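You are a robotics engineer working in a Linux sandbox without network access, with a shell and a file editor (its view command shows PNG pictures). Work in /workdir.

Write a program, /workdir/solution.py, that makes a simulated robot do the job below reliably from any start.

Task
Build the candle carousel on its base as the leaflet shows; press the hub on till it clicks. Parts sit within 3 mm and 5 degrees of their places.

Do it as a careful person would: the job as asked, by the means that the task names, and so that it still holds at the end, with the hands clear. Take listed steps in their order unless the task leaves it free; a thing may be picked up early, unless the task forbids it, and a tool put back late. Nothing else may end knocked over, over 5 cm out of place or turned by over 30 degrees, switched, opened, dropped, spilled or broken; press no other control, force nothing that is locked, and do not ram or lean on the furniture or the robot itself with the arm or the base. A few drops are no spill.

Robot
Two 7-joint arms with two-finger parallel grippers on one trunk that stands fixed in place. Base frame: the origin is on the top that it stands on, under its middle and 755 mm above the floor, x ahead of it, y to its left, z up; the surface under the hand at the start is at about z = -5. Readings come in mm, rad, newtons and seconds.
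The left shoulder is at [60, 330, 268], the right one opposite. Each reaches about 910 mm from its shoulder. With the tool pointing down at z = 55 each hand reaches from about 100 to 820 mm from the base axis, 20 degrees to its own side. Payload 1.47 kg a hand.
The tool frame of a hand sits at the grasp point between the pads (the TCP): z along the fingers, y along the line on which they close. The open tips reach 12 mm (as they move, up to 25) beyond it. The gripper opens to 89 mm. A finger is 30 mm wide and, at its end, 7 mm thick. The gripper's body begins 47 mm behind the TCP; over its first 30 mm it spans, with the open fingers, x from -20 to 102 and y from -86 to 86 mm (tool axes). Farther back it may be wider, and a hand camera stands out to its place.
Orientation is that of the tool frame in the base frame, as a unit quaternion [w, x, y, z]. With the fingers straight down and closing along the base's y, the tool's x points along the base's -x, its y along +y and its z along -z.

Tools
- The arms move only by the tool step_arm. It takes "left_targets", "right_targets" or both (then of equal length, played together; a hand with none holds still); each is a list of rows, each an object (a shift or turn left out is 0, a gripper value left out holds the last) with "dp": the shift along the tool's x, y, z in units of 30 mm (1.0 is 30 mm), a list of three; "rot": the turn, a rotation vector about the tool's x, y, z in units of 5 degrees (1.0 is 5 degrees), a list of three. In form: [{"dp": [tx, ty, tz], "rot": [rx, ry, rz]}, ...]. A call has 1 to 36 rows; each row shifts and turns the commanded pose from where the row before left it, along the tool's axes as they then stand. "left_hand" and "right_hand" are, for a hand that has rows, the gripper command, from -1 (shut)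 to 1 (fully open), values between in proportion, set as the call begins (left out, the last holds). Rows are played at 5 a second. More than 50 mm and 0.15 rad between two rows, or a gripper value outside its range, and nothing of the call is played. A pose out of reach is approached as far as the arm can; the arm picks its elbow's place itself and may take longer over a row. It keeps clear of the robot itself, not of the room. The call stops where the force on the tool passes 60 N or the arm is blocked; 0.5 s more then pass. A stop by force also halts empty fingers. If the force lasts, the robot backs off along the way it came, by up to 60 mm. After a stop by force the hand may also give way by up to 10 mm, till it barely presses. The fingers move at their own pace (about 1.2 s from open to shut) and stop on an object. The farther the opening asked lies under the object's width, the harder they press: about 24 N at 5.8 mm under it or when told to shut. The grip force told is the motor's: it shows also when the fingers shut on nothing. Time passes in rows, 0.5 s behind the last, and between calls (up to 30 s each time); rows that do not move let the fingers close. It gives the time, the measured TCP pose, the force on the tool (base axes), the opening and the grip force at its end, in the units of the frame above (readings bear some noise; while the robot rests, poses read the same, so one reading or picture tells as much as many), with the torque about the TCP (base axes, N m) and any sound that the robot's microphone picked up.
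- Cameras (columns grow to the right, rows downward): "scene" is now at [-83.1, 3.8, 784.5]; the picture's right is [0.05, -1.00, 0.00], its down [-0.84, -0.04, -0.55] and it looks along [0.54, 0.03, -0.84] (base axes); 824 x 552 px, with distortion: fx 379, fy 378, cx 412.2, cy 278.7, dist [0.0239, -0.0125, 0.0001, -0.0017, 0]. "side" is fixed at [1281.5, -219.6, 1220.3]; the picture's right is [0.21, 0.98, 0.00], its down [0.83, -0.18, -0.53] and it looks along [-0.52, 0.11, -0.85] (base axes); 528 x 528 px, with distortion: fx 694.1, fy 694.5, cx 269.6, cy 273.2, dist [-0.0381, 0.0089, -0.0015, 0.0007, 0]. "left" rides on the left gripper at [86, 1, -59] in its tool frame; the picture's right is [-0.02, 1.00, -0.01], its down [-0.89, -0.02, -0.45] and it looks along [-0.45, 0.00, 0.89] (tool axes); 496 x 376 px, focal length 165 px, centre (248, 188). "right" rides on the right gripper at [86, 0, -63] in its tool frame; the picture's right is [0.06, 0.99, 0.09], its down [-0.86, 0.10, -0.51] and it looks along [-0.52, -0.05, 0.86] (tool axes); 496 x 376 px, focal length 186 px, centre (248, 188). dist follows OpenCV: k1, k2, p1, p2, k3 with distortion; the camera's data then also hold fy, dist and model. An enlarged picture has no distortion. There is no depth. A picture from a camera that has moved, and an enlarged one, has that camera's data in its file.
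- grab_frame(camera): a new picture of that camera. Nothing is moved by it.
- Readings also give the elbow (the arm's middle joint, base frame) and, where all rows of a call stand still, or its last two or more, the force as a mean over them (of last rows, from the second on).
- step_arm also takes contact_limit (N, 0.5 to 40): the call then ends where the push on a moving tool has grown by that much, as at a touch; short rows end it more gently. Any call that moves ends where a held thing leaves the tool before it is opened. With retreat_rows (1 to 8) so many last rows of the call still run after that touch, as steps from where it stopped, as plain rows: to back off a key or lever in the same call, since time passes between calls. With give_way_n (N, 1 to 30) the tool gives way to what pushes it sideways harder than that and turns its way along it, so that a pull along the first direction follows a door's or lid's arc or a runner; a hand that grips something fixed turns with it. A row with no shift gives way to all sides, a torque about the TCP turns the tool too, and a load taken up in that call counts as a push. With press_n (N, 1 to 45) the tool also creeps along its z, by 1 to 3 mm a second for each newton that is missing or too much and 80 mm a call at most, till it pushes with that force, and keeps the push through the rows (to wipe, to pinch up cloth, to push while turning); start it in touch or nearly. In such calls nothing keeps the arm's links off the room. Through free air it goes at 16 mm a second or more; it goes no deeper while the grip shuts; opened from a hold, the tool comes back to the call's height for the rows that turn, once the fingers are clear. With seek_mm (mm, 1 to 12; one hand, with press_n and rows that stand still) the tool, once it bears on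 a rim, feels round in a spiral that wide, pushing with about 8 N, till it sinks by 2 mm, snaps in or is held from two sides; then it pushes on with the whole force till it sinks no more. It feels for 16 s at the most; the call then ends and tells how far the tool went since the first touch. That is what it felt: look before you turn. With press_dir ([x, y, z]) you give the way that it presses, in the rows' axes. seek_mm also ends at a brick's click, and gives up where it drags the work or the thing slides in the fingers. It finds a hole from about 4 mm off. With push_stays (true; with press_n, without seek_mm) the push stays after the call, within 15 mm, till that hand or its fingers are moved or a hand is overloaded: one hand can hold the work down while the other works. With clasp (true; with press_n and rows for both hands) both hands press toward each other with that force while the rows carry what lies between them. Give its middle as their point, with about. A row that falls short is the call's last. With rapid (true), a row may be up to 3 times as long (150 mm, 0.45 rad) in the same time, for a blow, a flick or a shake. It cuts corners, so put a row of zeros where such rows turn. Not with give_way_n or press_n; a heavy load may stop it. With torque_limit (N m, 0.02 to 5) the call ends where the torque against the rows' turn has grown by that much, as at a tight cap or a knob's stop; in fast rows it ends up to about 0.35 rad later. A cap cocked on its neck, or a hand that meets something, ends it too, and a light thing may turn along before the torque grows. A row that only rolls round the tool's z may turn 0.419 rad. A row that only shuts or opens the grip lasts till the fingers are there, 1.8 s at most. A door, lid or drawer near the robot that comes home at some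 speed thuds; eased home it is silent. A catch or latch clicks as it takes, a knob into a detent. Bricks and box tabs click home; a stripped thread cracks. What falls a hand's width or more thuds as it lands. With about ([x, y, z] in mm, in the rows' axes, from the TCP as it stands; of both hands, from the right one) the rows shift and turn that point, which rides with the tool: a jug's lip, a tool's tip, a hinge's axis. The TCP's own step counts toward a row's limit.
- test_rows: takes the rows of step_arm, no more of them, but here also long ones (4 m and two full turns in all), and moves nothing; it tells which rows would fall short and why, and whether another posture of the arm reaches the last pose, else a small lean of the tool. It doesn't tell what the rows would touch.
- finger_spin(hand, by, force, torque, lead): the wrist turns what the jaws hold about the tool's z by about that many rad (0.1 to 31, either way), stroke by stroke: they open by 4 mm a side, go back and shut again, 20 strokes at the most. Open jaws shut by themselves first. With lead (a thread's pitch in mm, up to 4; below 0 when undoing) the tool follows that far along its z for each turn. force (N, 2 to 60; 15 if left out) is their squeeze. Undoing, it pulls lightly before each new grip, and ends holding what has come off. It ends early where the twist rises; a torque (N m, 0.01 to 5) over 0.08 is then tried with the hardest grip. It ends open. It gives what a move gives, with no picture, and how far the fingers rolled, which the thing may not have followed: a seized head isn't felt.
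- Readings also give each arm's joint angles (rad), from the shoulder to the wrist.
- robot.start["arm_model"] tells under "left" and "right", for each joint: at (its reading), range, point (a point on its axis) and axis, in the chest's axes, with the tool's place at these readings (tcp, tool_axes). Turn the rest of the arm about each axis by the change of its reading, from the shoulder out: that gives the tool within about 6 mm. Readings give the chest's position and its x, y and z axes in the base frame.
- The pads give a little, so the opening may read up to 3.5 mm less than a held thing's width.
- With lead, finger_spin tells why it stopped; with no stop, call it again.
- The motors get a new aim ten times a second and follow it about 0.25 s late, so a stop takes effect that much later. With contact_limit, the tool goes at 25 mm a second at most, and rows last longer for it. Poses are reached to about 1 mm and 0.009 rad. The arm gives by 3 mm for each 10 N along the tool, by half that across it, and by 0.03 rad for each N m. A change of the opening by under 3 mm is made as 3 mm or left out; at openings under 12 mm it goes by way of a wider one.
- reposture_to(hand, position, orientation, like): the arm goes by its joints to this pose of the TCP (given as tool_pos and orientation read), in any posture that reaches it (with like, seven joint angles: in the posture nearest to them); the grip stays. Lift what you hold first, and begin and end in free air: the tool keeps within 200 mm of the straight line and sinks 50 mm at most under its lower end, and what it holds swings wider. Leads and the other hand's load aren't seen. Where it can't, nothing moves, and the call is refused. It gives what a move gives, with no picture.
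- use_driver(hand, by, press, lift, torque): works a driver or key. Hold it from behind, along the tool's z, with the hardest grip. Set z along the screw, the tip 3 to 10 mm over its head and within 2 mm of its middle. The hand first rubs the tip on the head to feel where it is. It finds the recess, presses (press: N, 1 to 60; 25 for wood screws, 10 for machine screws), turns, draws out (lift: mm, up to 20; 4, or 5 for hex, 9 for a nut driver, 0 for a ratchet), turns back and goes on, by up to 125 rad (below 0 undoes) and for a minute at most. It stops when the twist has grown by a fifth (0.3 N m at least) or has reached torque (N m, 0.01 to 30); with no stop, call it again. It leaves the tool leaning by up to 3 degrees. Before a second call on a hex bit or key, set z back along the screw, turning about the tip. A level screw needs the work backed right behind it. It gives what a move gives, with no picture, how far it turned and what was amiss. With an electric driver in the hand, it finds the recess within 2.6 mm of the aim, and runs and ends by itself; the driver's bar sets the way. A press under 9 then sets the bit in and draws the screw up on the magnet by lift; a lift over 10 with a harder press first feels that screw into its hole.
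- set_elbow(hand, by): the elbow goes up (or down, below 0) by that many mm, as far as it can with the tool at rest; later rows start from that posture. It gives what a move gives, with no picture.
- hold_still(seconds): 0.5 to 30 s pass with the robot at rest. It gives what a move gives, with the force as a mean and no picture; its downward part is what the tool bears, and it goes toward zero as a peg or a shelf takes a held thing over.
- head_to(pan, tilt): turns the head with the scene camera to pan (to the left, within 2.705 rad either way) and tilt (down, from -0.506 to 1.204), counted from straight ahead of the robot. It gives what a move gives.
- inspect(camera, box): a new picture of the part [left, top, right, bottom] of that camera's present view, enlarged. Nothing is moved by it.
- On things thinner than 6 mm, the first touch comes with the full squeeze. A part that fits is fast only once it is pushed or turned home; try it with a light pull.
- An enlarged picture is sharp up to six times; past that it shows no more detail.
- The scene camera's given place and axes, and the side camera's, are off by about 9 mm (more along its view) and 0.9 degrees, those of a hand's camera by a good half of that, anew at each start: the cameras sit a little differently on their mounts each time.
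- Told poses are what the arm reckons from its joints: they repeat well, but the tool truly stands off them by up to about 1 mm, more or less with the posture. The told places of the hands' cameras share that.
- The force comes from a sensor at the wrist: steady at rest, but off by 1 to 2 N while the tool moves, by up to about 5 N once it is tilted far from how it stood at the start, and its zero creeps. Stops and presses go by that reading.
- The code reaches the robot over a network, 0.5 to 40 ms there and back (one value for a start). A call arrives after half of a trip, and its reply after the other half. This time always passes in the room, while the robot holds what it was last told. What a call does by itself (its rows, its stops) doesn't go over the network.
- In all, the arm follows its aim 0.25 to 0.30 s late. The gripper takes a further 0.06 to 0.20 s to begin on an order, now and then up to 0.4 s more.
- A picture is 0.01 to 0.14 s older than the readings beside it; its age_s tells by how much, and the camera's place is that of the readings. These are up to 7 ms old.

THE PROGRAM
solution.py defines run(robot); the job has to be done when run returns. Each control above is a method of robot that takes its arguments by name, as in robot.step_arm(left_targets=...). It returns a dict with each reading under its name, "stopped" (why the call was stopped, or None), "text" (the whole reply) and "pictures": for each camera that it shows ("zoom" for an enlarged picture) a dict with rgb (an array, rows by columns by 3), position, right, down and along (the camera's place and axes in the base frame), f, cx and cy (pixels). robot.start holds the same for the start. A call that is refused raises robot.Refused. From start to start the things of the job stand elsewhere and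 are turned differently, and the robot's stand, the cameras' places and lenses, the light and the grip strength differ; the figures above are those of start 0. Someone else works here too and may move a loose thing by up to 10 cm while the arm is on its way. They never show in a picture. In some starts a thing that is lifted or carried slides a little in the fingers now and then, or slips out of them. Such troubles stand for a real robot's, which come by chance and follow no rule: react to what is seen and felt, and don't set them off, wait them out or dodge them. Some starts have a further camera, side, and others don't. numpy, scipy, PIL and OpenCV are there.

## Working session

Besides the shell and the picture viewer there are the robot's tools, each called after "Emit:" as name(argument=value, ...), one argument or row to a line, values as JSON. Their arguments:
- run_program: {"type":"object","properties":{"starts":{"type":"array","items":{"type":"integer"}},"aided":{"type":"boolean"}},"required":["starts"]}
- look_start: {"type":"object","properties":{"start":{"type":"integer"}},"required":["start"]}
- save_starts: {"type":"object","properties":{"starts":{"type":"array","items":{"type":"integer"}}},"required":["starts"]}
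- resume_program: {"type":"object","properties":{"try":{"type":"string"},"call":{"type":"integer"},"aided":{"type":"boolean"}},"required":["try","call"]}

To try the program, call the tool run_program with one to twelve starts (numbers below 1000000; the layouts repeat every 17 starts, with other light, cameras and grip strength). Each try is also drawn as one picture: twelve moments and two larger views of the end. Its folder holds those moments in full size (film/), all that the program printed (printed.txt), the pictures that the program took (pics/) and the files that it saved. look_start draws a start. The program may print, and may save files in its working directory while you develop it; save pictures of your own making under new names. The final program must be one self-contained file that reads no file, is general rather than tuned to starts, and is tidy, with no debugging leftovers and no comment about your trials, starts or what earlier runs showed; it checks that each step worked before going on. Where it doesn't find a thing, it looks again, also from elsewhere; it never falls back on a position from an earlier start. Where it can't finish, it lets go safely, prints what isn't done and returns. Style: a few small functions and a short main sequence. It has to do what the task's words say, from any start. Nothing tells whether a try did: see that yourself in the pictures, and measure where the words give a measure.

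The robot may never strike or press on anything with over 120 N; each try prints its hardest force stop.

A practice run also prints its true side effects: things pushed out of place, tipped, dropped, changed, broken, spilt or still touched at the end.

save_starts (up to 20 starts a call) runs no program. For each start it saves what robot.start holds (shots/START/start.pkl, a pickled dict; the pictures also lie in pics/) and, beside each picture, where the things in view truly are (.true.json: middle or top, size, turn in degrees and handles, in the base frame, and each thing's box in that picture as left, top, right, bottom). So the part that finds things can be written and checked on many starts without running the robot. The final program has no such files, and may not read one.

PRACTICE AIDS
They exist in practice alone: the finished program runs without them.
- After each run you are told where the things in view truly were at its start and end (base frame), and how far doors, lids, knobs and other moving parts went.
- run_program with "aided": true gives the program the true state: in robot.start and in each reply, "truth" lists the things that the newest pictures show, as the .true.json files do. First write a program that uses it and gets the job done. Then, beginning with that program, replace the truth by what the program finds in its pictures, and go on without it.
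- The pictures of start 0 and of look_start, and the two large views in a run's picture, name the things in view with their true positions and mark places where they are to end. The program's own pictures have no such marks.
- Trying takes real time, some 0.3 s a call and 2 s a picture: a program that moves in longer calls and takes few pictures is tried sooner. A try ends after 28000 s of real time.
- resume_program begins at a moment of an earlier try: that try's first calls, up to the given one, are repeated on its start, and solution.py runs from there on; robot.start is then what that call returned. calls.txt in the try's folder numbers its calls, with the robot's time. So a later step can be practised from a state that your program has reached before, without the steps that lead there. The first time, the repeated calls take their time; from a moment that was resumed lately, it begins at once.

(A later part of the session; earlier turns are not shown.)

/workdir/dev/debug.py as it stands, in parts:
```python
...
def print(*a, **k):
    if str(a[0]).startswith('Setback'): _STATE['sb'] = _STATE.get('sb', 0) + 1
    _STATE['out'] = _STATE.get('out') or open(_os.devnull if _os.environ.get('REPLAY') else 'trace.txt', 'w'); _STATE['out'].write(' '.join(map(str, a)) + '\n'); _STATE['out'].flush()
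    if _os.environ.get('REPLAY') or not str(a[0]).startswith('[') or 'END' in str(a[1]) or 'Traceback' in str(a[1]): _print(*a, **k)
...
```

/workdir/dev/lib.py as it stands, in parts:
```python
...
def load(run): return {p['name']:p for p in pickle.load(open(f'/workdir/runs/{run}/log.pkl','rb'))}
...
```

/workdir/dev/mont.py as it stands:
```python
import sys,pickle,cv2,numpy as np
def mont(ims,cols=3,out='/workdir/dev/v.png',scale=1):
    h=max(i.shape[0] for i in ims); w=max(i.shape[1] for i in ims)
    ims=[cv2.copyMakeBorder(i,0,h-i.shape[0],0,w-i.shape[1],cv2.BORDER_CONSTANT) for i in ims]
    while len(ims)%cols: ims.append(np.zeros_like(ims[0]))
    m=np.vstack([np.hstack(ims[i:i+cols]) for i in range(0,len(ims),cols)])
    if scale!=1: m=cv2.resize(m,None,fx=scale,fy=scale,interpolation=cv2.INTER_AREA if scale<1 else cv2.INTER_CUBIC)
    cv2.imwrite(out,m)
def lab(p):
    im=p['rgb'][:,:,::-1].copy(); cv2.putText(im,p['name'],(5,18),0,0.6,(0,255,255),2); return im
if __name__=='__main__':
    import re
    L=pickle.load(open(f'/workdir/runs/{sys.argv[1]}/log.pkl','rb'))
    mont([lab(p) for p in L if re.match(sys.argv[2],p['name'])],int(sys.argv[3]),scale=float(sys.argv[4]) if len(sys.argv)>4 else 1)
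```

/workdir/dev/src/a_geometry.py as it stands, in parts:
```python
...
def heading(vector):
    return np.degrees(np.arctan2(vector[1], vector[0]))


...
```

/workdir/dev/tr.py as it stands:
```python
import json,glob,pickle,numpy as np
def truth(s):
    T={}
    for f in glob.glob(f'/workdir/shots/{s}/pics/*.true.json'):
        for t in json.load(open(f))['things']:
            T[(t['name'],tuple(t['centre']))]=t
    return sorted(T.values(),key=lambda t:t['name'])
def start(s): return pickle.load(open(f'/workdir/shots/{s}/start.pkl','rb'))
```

```bash
cd /workdir/dev; cat src/i_skills.py; cat debug.py build.sh replay.py; head -30 /tmp/mon.txt
```

```text
# ---------------------------------------------------------------- watching the carousel

def arrange(shop):
    """Puts the built parts where their seats now are."""
    for part in shop.built:
        part.pose = part.parent.pose @ part.seat


def free_seats(shop, kind):
    """What takes the kind, and its seats that are still empty."""
    _, parent, seats = next(step for step in LEAFLET if step[0] == kind)
    parent = shop.the(parent)
    taken = [part.seat for part in shop.built if part.kind == kind]
    seats = [seat for seat in seats if all(distance(seat, other) > 5 for other in taken)]
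    return parent, [seat @ turn('z', angle) for seat in seats for angle in ((0, 180) if kind == 'turntable' else (0,))]


def rotor_of(shop):
    return [part for part in shop.built if part.kind in ROTOR]


def set_rotor(shop, angle):
    turntable = shop.the('turntable')
    turntable.seat = pose_of(turntable.seat[:3, 3]) @ turn('z', angle)
    arrange(shop)


def rotor_angle(shop):
    return heading(shop.the('turntable').seat[:, 0])


def follow_carousel(shop, views, span=24):
    """Brings the place of the base and the turn of the rotor up to date; tells how well they then agree."""
    base, rotor = shop.the('base'), rotor_of(shop)
    base.pose = shift(z=shop.floor - base.pose[2, 3]) @ base.pose
    arrange(shop)
    fit([base, *shop.built], views, leeway((3, 3, 0.4), (0, 0, 2)), 5, shop.things, base.pose)
    if rotor:
        def support(angle):
            set_rotor(shop, angle)
            return sum(Match(part, view, 2.5, shop.things).support() for part in rotor for view in views)

        before = rotor_angle(shop)
        set_rotor(shop, before + max(range(-span, span + 1, 6), key=lambda by: support(before + by) - abs(by) / 30))
        fit(rotor, views, leeway(0.3, (0.15, 0.15, 4)), 3, shop.things, rotor[0].pose)
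        rotor[0].seat = pose_of(rotor[0].seat[:3, 3]) @ turn('z', heading((inv(base.pose) @ rotor[0].pose)[:, 0]))
    return max(agreement(thing, views, shop.things) for thing in (base, *rotor[:1], *rotor[3:4]))


def refind_carousel(shop):
    """Searches for the base again, after it has not been where it was."""
    base, tiles = shop.the('base'), head_tiles(shop)
    found = find_large(shop, 'base', tiles, shop.floor)
    if not found:
        raise Setback('the base is not to be seen')
    angle = heading(base.pose[:, 0])
    base.pose = shift(*found.pose[:2, 3], shop.floor) @ turn('z', angle + wrap(heading(found.pose[:, 0]) - angle, 180))
    arrange(shop)
    follow_carousel(shop, tiles, 180)


def misfit(part, pose):
    """How far a part is from a pose, as a share of what is allowed."""
    nearest = min((pose @ way for way in symmetries(part.kind)), key=lambda way: norm(rotation_vector(inv(way) @ part.pose)))
    round_ = PERIODS.get(part.kind) == 0 or part.kind in ('turntable', 'hub')
    degrees = (degrees_between(nearest[:3, 2], part.pose[:3, 2]) if round_
               else np.degrees(norm(rotation_vector(inv(nearest) @ part.pose))))
    return max(norm(part.middle - part.copy(nearest).middle) / (4 if part.kind == 'vane' else 2.5), degrees / 4.5)


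def count_as_built(shop, part, parent, seat):
    angle = heading((inv(parent.pose @ seat) @ part.pose)[:, 0]) if part.kind in ('turntable', 'hub') else 0
    part.parent, part.seat = parent, seat @ turn('z', angle)
    shop.built.append(part)
    arrange(shop)


def accept_if_seated(shop, part):
    """Counts a part that was found as built if it sits in one of its seats."""
    parent, seats = free_seats(shop, part.kind)
    seat = min(seats, key=lambda one: misfit(part, parent.pose @ one))
    if misfit(part, parent.pose @ seat) < 1:
        count_as_built(shop, part, parent, seat)
    return part in shop.built


def confirm(shop, part, views):
    """Whether the views show a built part in its seat; if not, it counts as loose again."""
    seen = part.copy()
    fit([seen], views, leeway(2, (3, 3, 5)), 4, shop.besides(part))
    sits = agreement(seen, views, shop.besides(part)) > 0.35 and misfit(seen, part.pose) < 1
    shop.built.remove(part)
    if sits and part.kind in ('turntable', 'hub'):
        part.seat = part.seat @ turn('z', heading((inv(part.pose) @ seen.pose)[:, 0]))
    part.pose = seen.pose
    shop.built += [part] * sits
    arrange(shop)
    return sits


def check_work(shop):
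    """Looks the carousel over from all round; whether every built part is still in its seat."""
    base = shop.the('base')
    whole, views = Thing('carousel', base.pose, Shape(('wood', lathe((80, 30), (80, 170))))), []
    for _ in range(3):
        views.append(look(shop, shop.arms_by_distance(base)[0], whole, 130, 330, views, steep=(35, 50, 62)))
    if follow_carousel(shop, views) < 0.35:
        raise Astray('the carousel is not where it was')
    bearing = [part.parent for part in shop.built]
    return all([confirm(shop, part, views) for part in list(shop.built) if part not in bearing])


# ---------------------------------------------------------------- handling a part

def take_hold(shop, part, plan, views=()):
    """Closes the fingers on the part, after a last look from just above it."""
    arm, gap, relative = plan.arm, plan.grip.width + PLAY, inv(part.pose) @ plan.tool
    _, back, _ = handling(shop, arm, plan.tool[None], gap, LIFT, shop.besides(part))
    arm.set_gap(gap)
    travel(shop, arm, back[0], plan.tool @ shift(z=-BACK))
    view = hand_picture(shop, arm, part.middle, part.shape.radius + 25)
    if part in shop.built:
        follow_carousel(shop, [view])
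    else:
        fit([part], [*views, view], leeway(2, 1), 3, shop.things)
    if agreement(part, [view], shop.things) < 0.35:
        raise Setback(f'the {part.kind} is no longer where it was')
    tool = part.pose @ relative
    if arm.glide(tool @ shift(z=-12), contact_limit=8) or arm.glide(tool, 2.5, contact_limit=6):
        if distance(arm.pose, tool) > 2:
            arm.glide(tool @ shift(z=-BACK))
            raise Setback(f'the fingers met something on the way to the {part.kind}')
    arm.set_gap(0)
    if not -5 < arm.gap - plan.grip.width < 4:
        let_go(arm, gap)
        raise Setback(f'the fingers did not get the {part.kind}')


def let_go(arm, gap):
    arm.load = None
    arm.set_gap(gap)
    arm.glide(arm.pose @ shift(z=-12), 4)
    arm.glide(arm.pose @ shift(z=12 - BACK), contact_limit=15)


def check_load(arm):
    if arm.load and arm.gap < arm.grip.width - 6:
        part, arm.load = arm.load, None
        raise Setback(f'the {part.kind} has slipped out of the fingers')


def pick_up(shop, part, plan, views):
    arm = plan.arm
    take_hold(shop, part, plan, views)
    arm.load, arm.grip, arm.hold = part, plan.grip, inv(part.pose) @ arm.pose
    arm.hold = arm.hold @ shift(y=(inv(arm.hold) @ np.r_[plan.grip.point, 1])[1])
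    start = arm.pose
    if not arm.glide(shift(z=18) @ start, 4, contact_limit=15):
        arm.glide(shift(z=LIFT) @ start, 14)
    check_load(arm)


def find_in_hand(shop, arm, views):
    """Measures how the part sits in the fingers; it may have swung or slid there."""
    part, tries = arm.load, []
    frame = pose_of(place_points(part.pose, arm.grip.point), arm.pose[:3, :3])
    for slide, errors, reach in ((0, leeway((0.8, 0.3, 1.2), (1, 5, 2)), 4), (0, leeway((5, 0.5, 6), (6, 15, 4)), 12),
                                 (12, leeway((5, 0.5, 6), (6, 15, 4)), 12)):
        moved = part.copy(shift(z=-slide) @ part.pose)
        fit([moved], views, errors, reach, shop.besides(part), frame)
        tries.append((agreement(moved, views, shop.besides(part), 0.4) + 0.04 * (not tries), moved.pose))
    score, part.pose = max(tries, key=lambda item: item[0])
    arm.hold = inv(part.pose) @ arm.pose
    return score


def carry_over(shop, arm, targets, rise, raised, extra=0.0):
    """Takes the held part to above the best of the targets; returns the pose that it is to get there."""
    part, grip = arm.load, arm.grip._replace(pose=arm.hold)
    costs, tools = grip_costs(shop, arm, part, targets, [grip], rise, raised)
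    if not np.isfinite(costs.min()):
        raise Setback(f'the {part.kind} cannot be put there as it is held')
    tool = tools[(costs[:, 0] + extra).argmin(), 0]
    _, _, above = handling(shop, arm, tool[None], grip.width + PLAY, rise, shop.besides(part))
    travel(shop, arm, above[0], shift(z=rise) @ tool)
    check_load(arm)
    return shift(z=-raised) @ tool @ inv(arm.hold)


def lay_down(shop, arm, places=None):
    """Leaves the held part on the mat, in one of the places given or wherever it can."""
    places, extra = lying_places(shop, arm.load, RESTS[arm.load.kind]) if places is None else (places, 0.0)
    if not len(places):
        raise Setback(f'there is no room to put the {arm.load.kind} down')
    place = carry_over(shop, arm, places, LIFT, DROP, extra)
    find_in_hand(shop, arm, [hand_picture(shop, arm, arm.load.middle, arm.load.shape.radius + 25)])
    if not arm.glide(shift(z=8) @ place @ arm.hold, 8, contact_limit=6):
        arm.glide(shift(z=-6) @ place @ arm.hold, 1.3, contact_limit=4)
    let_go(arm, arm.grip.width + PLAY)


def lower_into(arm, seat, nudges):
    """Lowers the held part into its seat, feeling round it where it meets the rim."""
    entry, goal = ENTRIES[arm.load.kind], seat @ arm.hold
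    for nudge in nudges:
        mouth = shift(*nudge, entry + 2.5) @ goal
        arm.glide(mouth, 4, contact_limit=8)
        arm.glide(mouth)
        for limit in 4, 8:
            arm.glide(shift(z=goal[2, 3] - 3 - arm.pose[2, 3]) @ arm.pose, 1.3, contact_limit=limit)
            check_load(arm)
            if (arm.pose - goal)[2, 3] < arm.grip.early + 2.5:
                return True
        arm.glide(shift(z=mouth[2, 3] - arm.pose[2, 3]) @ arm.pose, 4)
    return False


def press_home(arm):
    """Presses the hub straight down, harder and harder, till it clicks."""
    for force in 15, 25, 33, 40, 45:
        if arm.clicked:
            break
        arm.step([{}] * 6, press_n=force, press_dir=(-arm.pose[2, :3]).tolist())
    if not arm.clicked:
        raise Setback('the hub has not clicked')


def insert(shop, arm):
    """Puts the held part into a free seat, and checks that it sits there."""
    part, arm.clicked = arm.load, False
    parent, seats = free_seats(shop, part.kind)
    rise, radius = ENTRIES[part.kind] + HOVER, max(70, part.shape.radius + 25)
    seat = inv(parent.pose) @ carry_over(shop, arm, [parent.pose @ seat for seat in seats], rise, arm.grip.early + 1.5)
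    for ring in 0, 0.9, 1.6:
        point = (part.middle + (parent.pose @ seat)[:3, 3]) / 2
        own, head = hand_picture(shop, arm, point, radius), head_picture(shop, point, radius + 20)
        check_load(arm)
        if follow_carousel(shop, [own]) < 0.35:
            raise Astray('the carousel is not where it was')
        aim_head(shop, [shop.the('base'), *shop.built], head, leeway(1.5, 0.2), 4)
        find_in_hand(shop, arm, [own, head])
        nudges = [(0, 0)] + [turn('z', angle)[:2, 0] * ring for angle in range(0, 360, 60) if ring]
        if lower_into(arm, parent.pose @ seat, nudges):
            break
        arm.glide(shift(z=HOVER) @ arm.pose)
    else:
        raise Setback(f'the {part.kind} does not go in')
    if part.kind == 'hub':
        press_home(arm)
    let_go(arm, arm.grip.width + PLAY)
    count_as_built(shop, part, parent, min(seats, key=lambda one: distance(one, seat) + norm(one - seat)))
    views = [hand_picture(shop, arm, part.middle, radius), head_picture(shop, part.middle, radius + 20)]
    follow_carousel(shop, views[:1])
    if not confirm(shop, part, views):
        raise Setback(f'the {part.kind} does not seem to sit right')


def turn_rotor(shop, by):
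    """Turns the rotor by its spindle or, once that is on, by the hub."""
    handle = [part for part in shop.built if part.kind in ('turntable', 'hub')][-1]
    grips, plans = [grip for grip in GRIPS[handle.kind] if grip.pose[2, 2] < -0.999], []
    for arm, grip in itertools.product(shop.arms, grips):
        tools = handle.pose @ symmetries(handle.kind) @ grip.pose
        costs, joints, _ = handling(shop, arm, tools, grip.width + PLAY, LIFT, shop.besides(handle))
        ends = joints[:, 6] - np.radians(by) * (arm.axes[6] @ arm.tool[:3, 2])
        plans += [Plan(cost + grip.cost + arm.parked + abs(end) / 3, arm, grip, tool)
                  for cost, end, tool in zip(costs, ends, tools) if abs(end) < 2.8 and np.isfinite(cost)]
    plan, angle = cheapest(plans), rotor_angle(shop) + by
    if not plan.arm:
        raise Setback('no hand can turn the rotor')
    take_hold(shop, handle, plan)
    plan.arm.glide(plan.arm.pose @ turn('z', rotor_angle(shop) - angle), contact_limit=12)
    set_rotor(shop, angle)
    let_go(plan.arm, plan.grip.width + PLAY)
    follow_carousel(shop, [hand_picture(shop, plan.arm, handle.middle, 110)])


# ---------------------------------------------------------------- the job

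def fit_part(shop, kind):
    """Finds a loose part of the kind and builds it in, or lays it ready for that."""
    part, views = find_part(shop, kind)
    if accept_if_seated(shop, part):
        return
    part.failures += 1
    takes = {arm: ways_to_take(shop, arm, part) for arm in shop.arms}
    plan, by, place = plan_direct(shop, part, takes), 0, None
    if plan.cost > 16 and kind in ROTOR and kind != 'turntable':
        turned, angle = plan_with_turn(shop, part, takes)
        plan, by = (turned._replace(cost=turned.cost + 4), angle) if turned.cost + 4 < plan.cost else (plan, 0)
    if plan.cost > 20:
        detour, stop = plan_detour(shop, part, takes)
        plan, by, place = (detour, 0, stop) if detour.cost + 4 < plan.cost else (plan, by, None)
    if not np.isfinite(plan.cost):
        raise Setback(f'no grip suits the {kind} as it lies')
    if by:
        turn_rotor(shop, by)
    pick_up(shop, part, plan, views)
    if place is not None:
        part.failures = -1
        lay_down(shop, plan.arm, [place])
        return
    try:
        insert(shop, plan.arm)
    except Astray:
        refind_carousel(shop)
        insert(shop, plan.arm)


def missing(shop):
    return [kind for kind, count in PARTS.items() for _ in range(count - sum(p.kind == kind for p in shop.built))]


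def free_hands(shop):
    """Puts down what a hand still holds, and forgets where a part was that has fallen."""
    for arm in shop.arms:
        arm.rest()
        check_load(arm)
        if arm.load:
            lay_down(shop, arm)


def next_move(shop):
    """Does the next thing that the carousel needs; whether it is finished."""
    free_hands(shop)
    if missing(shop):
        fit_part(shop, missing(shop)[0])
    elif abs(wrap(rotor_angle(shop), 180)) > 3:
        turn_rotor(shop, -wrap(rotor_angle(shop), 180))
    else:
        return check_work(shop)
    return False


def build(shop):
    tries = collections.Counter()
    while tries[len(shop.built)] < 8:
        tries[len(shop.built)] += 1
        try:
            if next_move(shop):
                return
        except Astray as setback:
            print(f'Setback: {setback}.')
            refind_carousel(shop)
        except Setback as setback:
            print(f'Setback: {setback}.')
    raise Hopeless('too many setbacks')


def run(robot):
    shop = Shop(robot)
    try:
        survey(shop)
        build(shop)
        print('The carousel is built.')
    except (Setback, Hopeless) as reason:
        print(f'Stopped: {reason}. Not built in: {", ".join(missing(shop)) or "nothing"}.')
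    free_hands(shop)
    park(shop, *shop.arms)


# ======== DEV ONLY ========
import pickle as _pk, time as _tm, traceback as _tb, sys as _sys, os as _os
np.set_printoptions(precision=2, suppress=True, linewidth=200)
_LOG, _T0, _N, _STATE = [], _tm.time(), [0], {}
def _say(*a): print(f'[{_N[0]}]', *a, flush=True)
class _Spy:
    def __init__(s, r): s._r = r; s.start = r.start; s.Refused = r.Refused
    def __getattr__(s, n):
        def call(**k):
            try: rep = getattr(s._r, n)(**k)
            except s.Refused as e:
                _LOG.append((n, k, e.args)); _say('REFUSED', n, str(e)[:200]); raise
            _N[0] += 1
            small = dict(rep); small['pictures'] = {c: dict(p, rgb=cv2.imencode('.png', p['rgb'])[1]) for c, p in (rep.get('pictures') or {}).items()}
            _LOG.append((n, k, small))
            if 't' in rep: _STATE['last'] = rep
            extra = [l for l in rep.get('text', '').split('\n') if l.startswith(('heard', 'stopped')) and 'as much as was asked' not in l]
            if extra: _say('   !', n, ' | '.join(extra)[:260])
            return rep
        return call
def _draw(view, things, others):
    im = view.rgb[:, :, ::-1].copy()
    for t in things:
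        if (t.middle - view.eye) @ view.pose[:3, 2] < 5: continue
        m = Match(t, view, 0.8, others)
        if not len(m.points): continue
        for u, v in zip(view.project(m.points), m.pull(np.zeros(len(m.points)))[1]):
            x, y = u.round().astype(int); im[y:y + 1, x:x + 1] = (255, 255, 0) if v > .4 else (255, 0, 255)
    return cv2.resize(im, (int(im.shape[1] * 376 / im.shape[0]), 376), interpolation=cv2.INTER_AREA)
def _pic(name, views, things, others):
    if _os.environ.get('NOPIC'): return
    cv2.imwrite(f'd{_N[0]:04d}_{name}.jpg', np.hstack([_draw(v, things, others) for v in views]), [1, 93])
def _desc(t):
    e = Rotation.from_matrix(t.pose[:3, :3]).as_euler('ZYX', degrees=True)
    return f'{t.kind} {t.middle.round(1)} ypr{e.round(1)} s{t.score:.2f}'
def _tw(p): return f'{p[:3,3].round(2)} {np.degrees(rotation_vector(p)).round(2)}'
def _after(name):
    def deco(g):
        f = globals()[name]
        def w(*a, **k):
            t = _tm.process_time(); r = f(*a, **k); _STATE['dt'] = _tm.process_time() - t; g(r, *a, **k); return r
        globals()[name] = w
    return deco
@_after('calibrate')
def _(r, shop, arm, *a): _say('calibrated', arm.side, _tw(arm.camera.mount), _desc(shop.the('base')))
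@_after('take_stock')
def _(r, shop, views):
    _say('head', _tw(shop.head.mount), 'tiles', len(views), 'stock', ' '.join(f'{t.kind[:4]}{t.score:.2f}' for t in shop.things[3:]))
    v = from_above(views, shop.floor, *TABLE, 1.0); im = v.rgb[:, :, ::-1].copy()
    for t in shop.things:
        for u in v.project(Match(t, v, 1, shop.things).points): cv2.circle(im, u.round().astype(int).tolist(), 1, (255, 0, 255), -1)
    cv2.imwrite(f'd{_N[0]:04d}_stock.jpg', np.rot90(im))
@_after('study')
def _(r, shop, guess):
    _say('study', _desc(guess), '->', _desc(r[0]) if r[0] else None, f"{_STATE['dt']:.1f}s"); _pic('study_' + guess.kind, r[1], shop.things + ([] if r[0] else [guess]), shop.things)
@_after('plan_direct')
def _(r, shop, part, *a):
    if not r.arm: return _say('plan none', f"{_STATE['dt']:.1f}s")
    e = Rotation.from_matrix((turn('y', 180) @ r.grip.pose)[:3, :3]).as_euler('ZXY', degrees=True)
    _say(f'plan {r.cost:.1f} {r.arm.side} at{r.grip.point} spin/roll/pitch{e.round()} early{r.grip.early:.1f} lean{180 - tilt_of(r.tool):.0f}', f"{_STATE['dt']:.1f}s")
@_after('take_hold')
def _(r, shop, part, plan, *a): _say('held', _desc(part), 'gap', plan.arm.gap, 'off', (plan.arm.pose - plan.tool)[:3, 3].round(1), 'q', plan.arm.joints)
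_fc = follow_carousel
def follow_carousel(shop, views, *a):
    b = shop.the('base').pose; an = rotor_angle(shop) if shop.built else 0
    r = _fc(shop, views, *a); d = inv(b) @ shop.the('base').pose
    _say(f'  carousel s{r:.2f} moved {(shop.the("base").pose - b)[:3, 3].round(2)} {heading(d[:, 0]):.2f}', f'rotor {an:.1f}->{rotor_angle(shop):.1f}' if shop.built else ''); return r
_fh = find_in_hand
def find_in_hand(shop, arm, views):
    b = inv(arm.hold); r = _fh(shop, arm, views); c = inv(arm.hold)
    _say(f'  in hand s{r:.2f}', [round(float(agreement(arm.load, [v], shop.things)), 2) for v in views], 'contact moved', (place_points(c, arm.grip.point) - place_points(b, arm.grip.point)).round(2), 'rot', np.degrees(rotation_vector(c @ inv(b))).round(1), 'lean', round(180 - tilt_of(arm.pose)), 'q', arm.joints)
    _pic('hover_' + arm.load.kind, views, [arm.load, shop.the('base'), *shop.built], shop.things); return r
_li = lower_into
def lower_into(arm, seat, nudges):
    g = arm.glide; goal = seat @ arm.hold
    def glide(t, pace=20.0, **k):
        s = g(t, pace, **k)
        if pace < 2: _say('    down', k, 'stop' if s else 'free', (arm.pose - goal)[:3, 3].round(2), 'F', np.array(_STATE['last'][arm.side + '_force']))
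        return s
    arm.glide = glide
    try: return _li(arm, seat, nudges)
    finally: del arm.glide
_mf = misfit
def misfit(part, pose):
    m = _mf(part, pose)
    if m < 5: _say(f'  misfit {part.kind} {m:.2f}', (part.middle - part.copy(pose).middle).round(1), f'tilt {tilt_of(part.pose):.1f}')
    return m
_cf = confirm
def confirm(shop, part, views):
    r = _cf(shop, part, views)
    if not r or len(views) == 2: _say('confirm', part.kind, r, [round(float(agreement(part, [v], shop.things)), 2) for v in views]); _pic('confirm_' + part.kind, views, [part], shop.things)
    return r
@_after('plan_detour')
def _(r, shop, part, *a): _say('detour', round(r[0].cost, 1), r[0].arm and r[0].arm.side, r[1] is not None and _desc(part.copy(r[1])), f"{_STATE['dt']:.1f}s")
@_after('turn_rotor')
def _(r, shop, by): _say('turned rotor', round(by), '->', round(rotor_angle(shop), 1))
_print = print
def print(*a, **k):
    if str(a[0]).startswith('Setback'): _STATE['sb'] = _STATE.get('sb', 0) + 1
    _STATE['out'] = _STATE.get('out') or open(_os.devnull if _os.environ.get('REPLAY') else 'trace.txt', 'w'); _STATE['out'].write(' '.join(map(str, a)) + '\n'); _STATE['out'].flush()
    if _os.environ.get('REPLAY') or not str(a[0]).startswith('[') or 'END' in str(a[1]) or 'Traceback' in str(a[1]): _print(*a, **k)
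_run = run
def run(robot):
    spy = _Spy(robot); st = dict(robot.start)
    try: _run(spy)
    except Exception: _say(_tb.format_exc()[-1500:])
    finally:
        if not _os.environ.get('REPLAY'): _pk.dump((st, _LOG), open('log.pkl', 'wb'))
        _say(f'END setbacks {_STATE.get("sb", 0)} real {_tm.time() - _T0:.0f}s cpu {_tm.process_time():.0f}s sim {_STATE["last"]["t"]}')
#!/bin/bash
# build.sh [final]
cd /workdir/dev
if [ "$1" = final ]; then cat src/*.py > ../solution.py; else cat src/*.py debug.py > ../solution.py; fi
python -m py_compile ../solution.py && wc -l ../solution.py
"""replay.py RUN [stop_call]: runs the current code against the recorded replies; leaves shop in G['SHOP']"""
import sys,os,glob,pickle,cv2,numpy as np
os.environ['REPLAY']='1'
class Stop(BaseException): pass
def records(run):
    st,log=pickle.load(open(f'/workdir/runs/{run}/log.pkl','rb')); return st,log
def decode(rep):
    return dict(rep,pictures={c:dict(p,rgb=cv2.imdecode(p['rgb'],1)) for c,p in rep['pictures'].items()})
class Fake:
    class Refused(Exception): pass
    def __init__(s,run,stop): s.start,s.log=records(run); s.i=0; s.n=0; s.stop=stop
    def __getattr__(s,n):
        def call(**k):
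            if s.i>=len(s.log) or s.n>=s.stop: raise Stop('end')
            name,kw,rep=s.log[s.i]
            if name!=n: raise Stop(f'diverged at {s.n}: {n} vs recorded {name}')
            s.i+=1
            if isinstance(rep,tuple): raise s.Refused(*rep)
            s.n+=1; return decode(rep)
        return call
def replay(run,stop=99999,old=True,hook=None,quiet=False):
    os.makedirs('/workdir/runs/replay',exist_ok=True); os.chdir('/workdir/runs/replay')
    for f in glob.glob('*.jpg'): os.remove(f)
    G={}
    if old: src=open(f'/workdir/runs/{run}/solution.py').read()
    else: src=''.join(open(f).read() for f in sorted(glob.glob('/workdir/dev/src/*.py')))+open('/workdir/dev/debug.py').read()
    if quiet: os.environ['NOPIC']='1'; G['print']=lambda *a,**k:None
    exec(compile(src,'solution','exec'),G)
    S=G['Shop']
    def Shop(r): G['SHOP']=S(r); return G['SHOP']
    G['Shop']=Shop
    if hook: hook(G)
    try: G['_run'](G['_Spy'](Fake(run,stop)))
    except Stop as e: print('STOP',e)
    return G
if __name__=='__main__': replay(sys.argv[1],int(sys.argv[2]) if len(sys.argv)>2 else 99999,len(sys.argv)<4)
05:34:09
%CPU   RSS COMMAND
05:34:39
%CPU   RSS COMMAND
05:35:09
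%CPU   RSS COMMAND
05:35:39
%CPU   RSS COMMAND
05:36:09
%CPU   RSS COMMAND
05:36:39
%CPU   RSS COMMAND
```

```bash
cd /workdir; cat runs/017_start3/trace.txt | head -40; ls runs/017_start3; grep -A45 "start 3\b" dev/all_truth.txt | head -50; tail -12 /tmp/mon.txt
```

```text
[37] calibrated right [ 4.52  1.79 -2.64] [-0.26 -0.35  0.55] base [463.1 -71.4  30.3] ypr[130.7  -0.   -0. ] s0.81
[61] calibrated left [ 3.43 -3.84  5.72] [0.1  0.73 0.53] base [463.9 -71.6  29.9] ypr[130.9  -0.   -0. ] s0.81
[64] head [-3.7   2.47 -5.3 ] [-0.05  0.26 -0.79] tiles 6 stock vane0.81 vane0.79 vane0.78 vane0.75 vane0.73 vane0.73 teal0.52 teal0.47
[94] study turntable [206.  143.4  68.2] ypr[-132.    -0.1    0.3] s0.76 -> turntable [203.3 142.6  70.3] ypr[-133.4    0.1   -0.2] s0.72 1.4s
[94] plan none 0.0s
[94] detour inf None False 0.0s
Setback: no grip suits the turntable as it lies.
[102] study turntable [203.3 142.6  70.3] ypr[-133.4    0.1   -0.2] s0.72 -> turntable [204.9 142.6  73.3] ypr[-132.7    0.2   -0.1] s0.68 1.5s
[102] plan none 0.0s
[102] detour inf None False 0.0s
Setback: no grip suits the turntable as it lies.
[110] study turntable [204.9 142.6  73.3] ypr[-132.7    0.2   -0.1] s0.68 -> turntable [204.7 142.5  72.8] ypr[-132.8    0.    -0.1] s0.67 1.6s
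[110] plan none 0.0s
[110] detour inf None False 0.0s
Setback: no grip suits the turntable as it lies.
[118] study turntable [204.7 142.5  72.8] ypr[-132.8    0.    -0.1] s0.67 -> turntable [205.  142.4  73.3] ypr[-133.     0.1   -0. ] s0.67 1.4s
[118] plan none 0.0s
[118] detour inf None False 0.0s
Setback: no grip suits the turntable as it lies.
[126] study turntable [205.  142.4  73.3] ypr[-133.     0.1   -0. ] s0.67 -> turntable [205.  142.5  73. ] ypr[-133.2    0.2   -0.1] s0.70 1.4s
[126] plan none 0.0s
[126] detour inf None False 0.0s
Setback: no grip suits the turntable as it lies.
[134] study turntable [205.  142.5  73. ] ypr[-133.2    0.2   -0.1] s0.70 -> turntable [205.1 142.5  73.1] ypr[-132.6    0.1   -0.1] s0.69 1.5s
[134] plan none 0.0s
[134] detour inf None False 0.0s
Setback: no grip suits the turntable as it lies.
[142] study turntable [205.1 142.5  73.1] ypr[-132.6    0.1   -0.1] s0.69 -> turntable [205.2 142.7  73.7] ypr[-132.6    0.1   -0.2] s0.68 1.5s
[142] plan none 0.0s
[142] detour inf None False 0.0s
Setback: no grip suits the turntable as it lies.
[150] study turntable [205.2 142.7  73.7] ypr[-132.6    0.1   -0.2] s0.68 -> turntable [205.  142.8  73.4] ypr[-132.6    0.2   -0. ] s0.63 1.5s
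[150] plan none 0.0s
[150] detour inf None False 0.0s
Setback: no grip suits the turntable as it lies.
Stopped: too many setbacks. Not built in: turntable, snowman, fir, tealight, tealight, post, post, beam, hub, vane, vane, vane, vane, vane, vane.
[154] END setbacks 8 real 249s cpu 59s sim 225.4
calls.txt
d0064_stock.jpg
d0094_study_turntable.jpg
d0102_study_turntable.jpg
d0110_study_turntable.jpg
d0118_study_turntable.jpg
d0126_study_turntable.jpg
d0134_study_turntable.jpg
d0142_study_turntable.jpg
d0150_study_turntable.jpg
film
film.png
log.pkl
pics
printed.txt
solution.py
trace.txt
== start 3 ['scene', 'right', 'left', 'side'] [356.7, 162.7, 359.0] [375.6, -110.2, 342.6] [('scene', (552, 824, 3), 354.3), ('right', (376, 496, 3), 186.5), ('left', (376, 496, 3), 161.2), ('side', (528, 528, 3), 552.5)]
   carousel base [463.0, -73.0, 27.0] [200.0, 200.0, 48.0] 131.0 0 [3.0, 51.0] {}
   carousel beam [431.0, 184.0, 16.0] [170.0, 24.0, 12.0] -59.0 0 [10.0, 22.0] {}
   carousel fir [338.0, 44.0, 44.0] [28.0, 28.0, 73.0] -160.0 0 [8.0, 81.0] {}
   carousel post [276.0, -28.0, 65.0] [16.0, 16.0, 124.0] 109.0 0 [3.0, 127.0] {}
   carousel post [231.0, 77.0, 65.0] [16.0, 16.0, 124.0] 32.0 0 [3.0, 127.0] {}
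   carousel snowman [367.0, 95.0, 15.0] [27.0, 27.0, 63.0] 83.0 96 [-4.0, 35.0] {}
   carousel turntable [205.0, 141.0, 71.0] [100.0, 100.0, 136.0] -133.0 0 [3.0, 139.0] {}
   carousel vane [673.0, -154.0, 20.0] [107.0, 46.0, 35.0] -50.0 3 [0.0, 41.0] {}
   carousel vane [604.0, -211.0, 20.0] [107.0, 46.0, 35.0] -50.0 3 [0.0, 41.0] {}
   carousel vane [535.0, -269.0, 20.0] [107.0, 46.0, 35.0] -50.0 3 [0.0, 41.0] {}
   carousel vane [766.0, -265.0, 20.0] [107.0, 46.0, 35.0] -50.0 3 [0.0, 41.0] {}
   carousel vane [697.0, -323.0, 20.0] [107.0, 46.0, 35.0] -50.0 3 [0.0, 41.0] {}
   carousel vane [628.0, -380.0, 20.0] [107.0, 46.0, 35.0] -50.0 3 [0.0, 41.0] {}
   tealight [367.0, 127.0, 14.0] [38.0, 38.0, 22.0] 177.0 0 [3.0, 25.0] {}
   tealight [331.0, 169.0, 14.0] [38.0, 38.0, 22.0] -50.0 0 [3.0, 25.0] {}
   vane hub [309.0, 338.0, 28.0] [74.0, 74.0, 50.0] 119.0 0 [3.0, 53.0] {}
== start 4 ['scene', 'right', 'left', 'side'] [443.5, 130.8, 275.5] [396.3, -238.5, 304.2] [('scene', (552, 824, 3), 368.0), ('right', (376, 496, 3), 186.1), ('left', (376, 496, 3), 181.6), ('side', (528, 528, 3), 563.1)]
   carousel base [515.0, -101.0, 35.0] [200.0, 200.0, 48.0] 88.0 0 [11.0, 59.0] {}
   carousel beam [600.0, 154.0, 24.0] [170.0, 24.0, 12.0] 100.0 0 [18.0, 30.0] {}
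   carousel fir [436.0, 49.0, 48.0] [28.0, 28.0, 73.0] 8.0 0 [11.0, 84.0] {}
   carousel post [395.0, 61.0, 77.0] [16.0, 16.0, 124.0] 58.0 0 [15.0, 139.0] {}
   carousel post [382.0, 129.0, 77.0] [16.0, 16.0, 124.0] 100.0 0 [15.0, 139.0] {}
   carousel snowman [528.0, 96.0, 23.0] [27.0, 27.0, 63.0] 121.0 96 [4.0, 43.0] {}
   carousel turntable [351.0, 272.0, 79.0] [100.0, 100.0, 136.0] -148.0 0 [11.0, 147.0] {}
   carousel vane [705.0, -208.0, 13.0] [107.0, 46.0, 35.0] 100.0 32 [-16.0, 43.0] {}
   carousel vane [569.0, -281.0, 28.0] [107.0, 46.0, 35.0] -80.0 3 [8.0, 49.0] {}
   carousel vane [480.0, -297.0, 28.0] [107.0, 46.0, 35.0] -80.0 3 [8.0, 49.0] {}
   carousel vane [705.0, -420.0, 16.0] [107.0, 46.0, 35.0] 153.0 19 [-8.0, 41.0] {}
   carousel vane [595.0, -424.0, 28.0] [107.0, 46.0, 35.0] -80.0 3 [8.0, 49.0] {}
   carousel vane [506.0, -440.0, 28.0] [107.0, 46.0, 35.0] -80.0 3 [8.0, 49.0] {}
   tealight [675.0, -32.0, 18.0] [38.0, 38.0, 22.0] 133.0 35 [-6.0, 42.0] {}
   tealight [439.0, 214.0, 22.0] [38.0, 38.0, 22.0] 3.0 0 [11.0, 33.0] {}
   vane hub [512.0, 331.0, 36.0] [74.0, 74.0, 50.0] 123.0 0 [11.0, 61.0] {}
== start 5 ['scene', 'right', 'left', 'side'] [365.5, 140.6, 336.6] [335.5, -202.2, 346.7] [('scene', (552, 824, 3), 373.1), ('right', (376, 496, 3), 150.5), ('left', (376, 496, 3), 154.7), ('side', (528, 528, 3), 493.1)]
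   carousel base [516.0, -74.0, 32.0] [200.0, 200.0, 48.0] -92.0 0 [8.0, 56.0] {}
   carousel beam [662.0, 136.0, 18.0] [170.0, 24.0, 12.0] 59.0 4 [7.0, 29.0] {}
   carousel fir [643.0, -148.0, 44.0] [28.0, 28.0, 73.0] -161.0 0 [8.0, 81.0] {}
   carousel post [423.0, 68.0, 70.0] [16.0, 16.0, 124.0] -126.0 0 [8.0, 132.0] {}
   carousel post [438.0, 161.0, 73.0] [16.0, 16.0, 124.0] -83.0 0 [11.0, 135.0] {}
   carousel snowman [664.0, -53.0, 39.0] [27.0, 27.0, 63.0] 133.0 0 [8.0, 71.0] {}
   carousel turntable [501.0, 325.0, 76.0] [100.0, 100.0, 136.0] 129.0 0 [8.0, 144.0] {}
   carousel vane [630.0, -279.0, 25.0] [107.0, 46.0, 35.0] -91.0 3 [4.0, 45.0] {}
   carousel vane [540.0, -277.0, 25.0] [107.0, 46.0, 35.0] -91.0 3 [4.0, 45.0] {}
   carousel vane [450.0, -276.0, 25.0] [107.0, 46.0, 35.0] -91.0 3 [4.0, 45.0] {}
   carousel vane [627.0, -424.0, 25.0] [107.0, 46.0, 35.0] -91.0 3 [4.0, 45.0] {}
05:38:39
%CPU   RSS COMMAND
 0.2 13896 /process_api --firecracker-init --addr 0.0.0.0:2024 --max-ws-buffer-size 32768 --block-lo
 0.2     0 [kdamond.0]
05:39:09
%CPU   RSS COMMAND
 0.2 13296 /process_api --firecracker-init --addr 0.0.0.0:2024 --max-ws-buffer-size 32768 --block-lo
 0.2     0 [kdamond.0]
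```

View /workdir/runs/017_start3/d0064_stock.jpg

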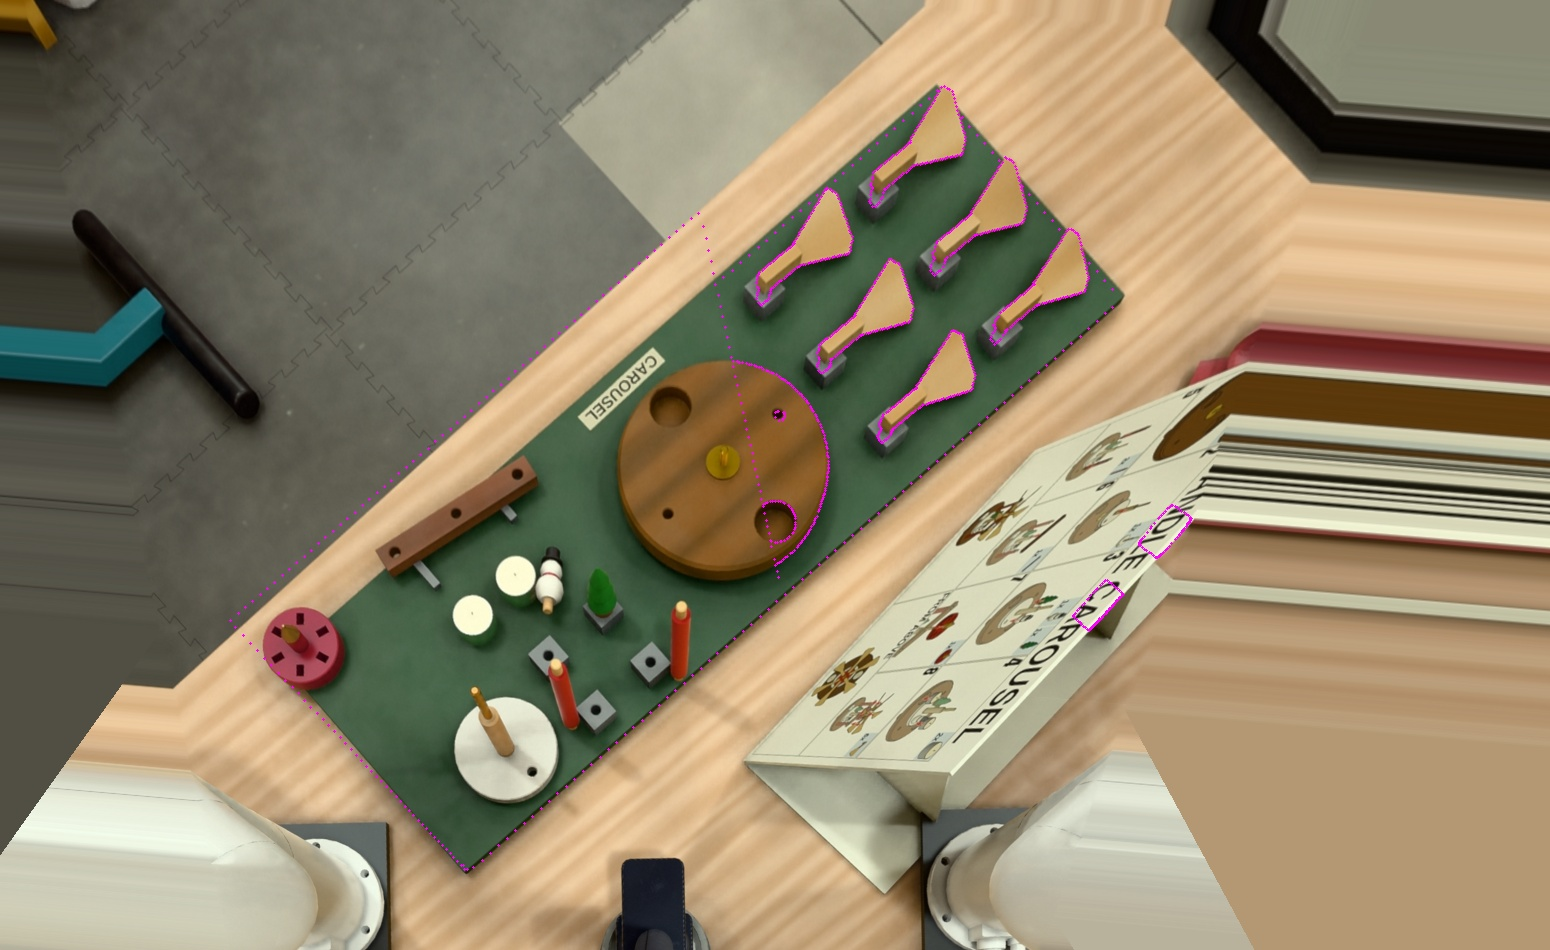

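```bash
cd /workdir/dev; cat lib.py; cat t6.py | head -50; ls ../shots | tr '\n' ' '; python - <<'E'
import pickle
l=pickle.load(open('/workdir/runs/014_start3/log.pkl','rb'))
print(type(l),len(l)); 
for x in l[:4]: print(type(x), list(x)[:5] if isinstance(x,dict) else [type(y) for y in x])
E
```

```text
import glob,pickle,sys,time,json
for _f in sorted(glob.glob('/workdir/dev/src/*.py')): exec(compile(open(_f).read(),_f,'exec'))
from mont import mont
np.set_printoptions(precision=2,suppress=True,linewidth=170)
def load(run): return {p['name']:p for p in pickle.load(open(f'/workdir/runs/{run}/log.pkl','rb'))}
NAMES={'carousel base':'base','carousel turntable':'turntable','carousel fir':'fir','carousel snowman':'snowman','tealight':'tealight','carousel post':'post','carousel beam':'beam','carousel vane':'vane','vane hub':'hub'}
import tr
def true_things(T):
    out=[]
    for t in T:
        if t['name'] not in NAMES: continue
        k=NAMES[t['name']]; mid={'base':(0,0,24),'vane':(46.5,0,3.5)}.get(k,(0,0,t['size'][2]/2))
        th=Thing(k,pose_of(t['centre'])@turn('z',t['yaw'])@turn('y',t['tilt'] if k=='vane' and t['tilt']<4 else 0)@shift(*-np.array(mid,float))); th.t=t; th.mid=np.array(mid,float); out.append(th)
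    return out
def draw(view,things,sc=1,others=(),txt=True):
    im=cv2.resize(view.rgb[:,:,::-1],None,fx=sc,fy=sc,interpolation=cv2.INTER_CUBIC)
    for t in things:
        if (t.middle-view.eye)@view.pose[:3,2]<5: continue
        m=Match(t,view,1,[*things,*others])
        if not len(m.points): continue
        s=m.pull(np.zeros(len(m.points)))[1]
        for u,v in zip(view.project(m.points),s):
            x,y=((u+.5)*sc-.5).round().astype(int); im[y:y+1+(sc>1),x:x+1+(sc>1)]=(255,255,0) if v>.4 else (255,0,255)
        if txt and t.kind not in('holder',):
            x,y=(view.project(t.middle)*sc).astype(int); cv2.putText(im,f'{t.kind[:4]} {s.mean():.2f}',(int(x)+10,int(y)-15),0,.4,(0,255,255),1)
    return im
from lib import *
C=pickle.load(open('head_cal.pkl','rb')); B=pickle.load(open('big.pkl','rb')); ims=[]
for s in map(int,sys.argv[1:]):
    t0=time.time()
    L=load(f'014_start{s}'); mount,TT=C[s]; V=[view_of(p,mount) for n,p in L.items() if n.startswith('tile')]
    base=Thing('base',[p for k,p in TT if k=='base'][0]); z=base.pose[2,3]
    easel=Thing('easel',B[s][2][1]); known=[base,easel]
    lo,hi=np.array((50.,-750)),np.array((880.,450))
    fine=from_above(V,z,lo,hi,0.75)
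    for rnd,least in enumerate((0.55,0.3)):
        ch=Chart(V,z,lo,hi,known)
        want={k:n-sum(t.kind==k for t in known) for k,n in {**PARTS,'holder':10}.items()}
        cands=[c for k,n in want.items() if n>0 for c in ch.search(k,6+3*n,near(base.middle,520))]
        got=pick_out(cands,fine,known,least)
        for g in got:
            if rnd and g.kind!='holder': print('   hint',g.kind,g.middle.round(),round(g.score,2))
            if want[g.kind]>0: want[g.kind]-=1; known.append(g)
    print('start',s,round(time.time()-t0,1),'holders',sum(t.kind=='holder' for t in known),end=' ')
    for t in true_things(tr.truth(s)):
        if t.kind=='base': continue
        c=np.array(t.t['centre']); g=[(norm(place_points(x.pose,t.mid)-c),x) for x in known if x.kind==t.kind]
        d,x=min(g,key=lambda a:a[0]) if g else (999,None)
        if d>22: print(f"{t.kind[:4]}:{d:.0f} {c}",end=' ')
    print()
    ims.append(cv2.resize(draw(fine,known[2:],1,[base,easel]),None,fx=.55,fy=.55,interpolation=cv2.INTER_AREA))
mont([np.rot90(i).copy() for i in ims[:6]],2)
0 1 10 1000 11 12 123456 13 14 15 16 17 18 19 2 20 21 22 23 3 32 34 4 49 5 5000 6 7 77777 8 9 999999 <class 'list'> 5
<class 'dict'> ['position', 'right', 'down', 'along', 'f']
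<class 'dict'> ['position', 'right', 'down', 'along', 'f']
<class 'dict'> ['position', 'right', 'down', 'along', 'f']
<class 'dict'> ['position', 'right', 'down', 'along', 'f']
```

```bash
cd /workdir/dev; cat > t8.py <<'E'
from lib import *
B=pickle.load(open('big.pkl','rb'))
for s in range(12):
    L=load(f'014_start{s}'); print(s,list(L),end=' ')
    mat=B[s][0]; e=B[s][2][1]; b=B[s][1][1]
    r=inv(mat[1])@e; rb=inv(mat[1])@b
    print('mat',mat[1][:3,3].round(),round(heading(mat[1][:,0])),'easel rel',r[:2,3].round(),round(heading(r[:,0])),'base rel',rb[:2,3].round())
E
python t8.py; python -c "
import pickle;B=pickle.load(open('/workdir/dev/big.pkl','rb'));print([ (type(x),len(x)) for x in B[0]])"
```

```text
0 ['full', 'tile00', 'tile01', 'tile10', 'tile11'] mat [458. -78.   2.] 121 easel rel [ 19. 258.] -93 base rel [-27. -50.]
1 ['full', 'tile00', 'tile01', 'tile10', 'tile11'] mat [ 518. -174.    5.] 81 easel rel [129. 296.] -74 base rel [ -8. -25.]
2 ['full', 'tile00', 'tile01', 'tile10', 'tile11'] mat [507. -72.   2.] 12 easel rel [-262.   93.] 2 base rel [56. 19.]
3 ['full', 'tile00', 'tile01', 'tile10', 'tile11'] mat [468. -73.  -4.] 131 easel rel [-48. 285.] -87 base rel [ -7. -20.]
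4 ['full', 'tile00', 'tile01', 'tile10', 'tile11'] mat [ 520. -102.    4.] 88 easel rel [-81. 301.] -74 base rel [ 46. -14.]
5 ['full', 'tile00', 'tile01', 'tile10', 'tile11'] mat [521. -75.   0.] 88 easel rel [-34. 248.] -90 base rel [ 27. -29.]
6 ['full', 'tile00', 'tile01', 'tile10', 'tile11'] mat [ 536. -135.    0.] 74 easel rel [ 89. 311.] -72 base rel [50.  4.]
7 ['full', 'tile00', 'tile01', 'tile10', 'tile11'] mat [ 542. -117.    1.] 87 easel rel [ 23. 309.] -85 base rel [ 7. 38.]
8 ['full', 'tile00', 'tile01', 'tile10', 'tile11'] mat [ 464. -188.   -6.] 64 easel rel [ 54. 346.] -88 base rel [-33.  15.]
9 ['full', 'tile00', 'tile01', 'tile10', 'tile11'] mat [385. -40.   2.] 47 easel rel [-242.   23.] 1 base rel [ 43. -32.]
10 ['full', 'tile00', 'tile01', 'tile10', 'tile11'] mat [490. -84.   4.] 29 easel rel [-271.   68.] -17 base rel [ 22. -49.]
11 ['full', 'tile00', 'tile01', 'tile10', 'tile11'] mat [442. -80.   1.] 111 easel rel [-53. 272.] -84 base rel [  5. -26.]
[(<class 'tuple'>, 2), (<class 'tuple'>, 2), (<class 'tuple'>, 2)]
```

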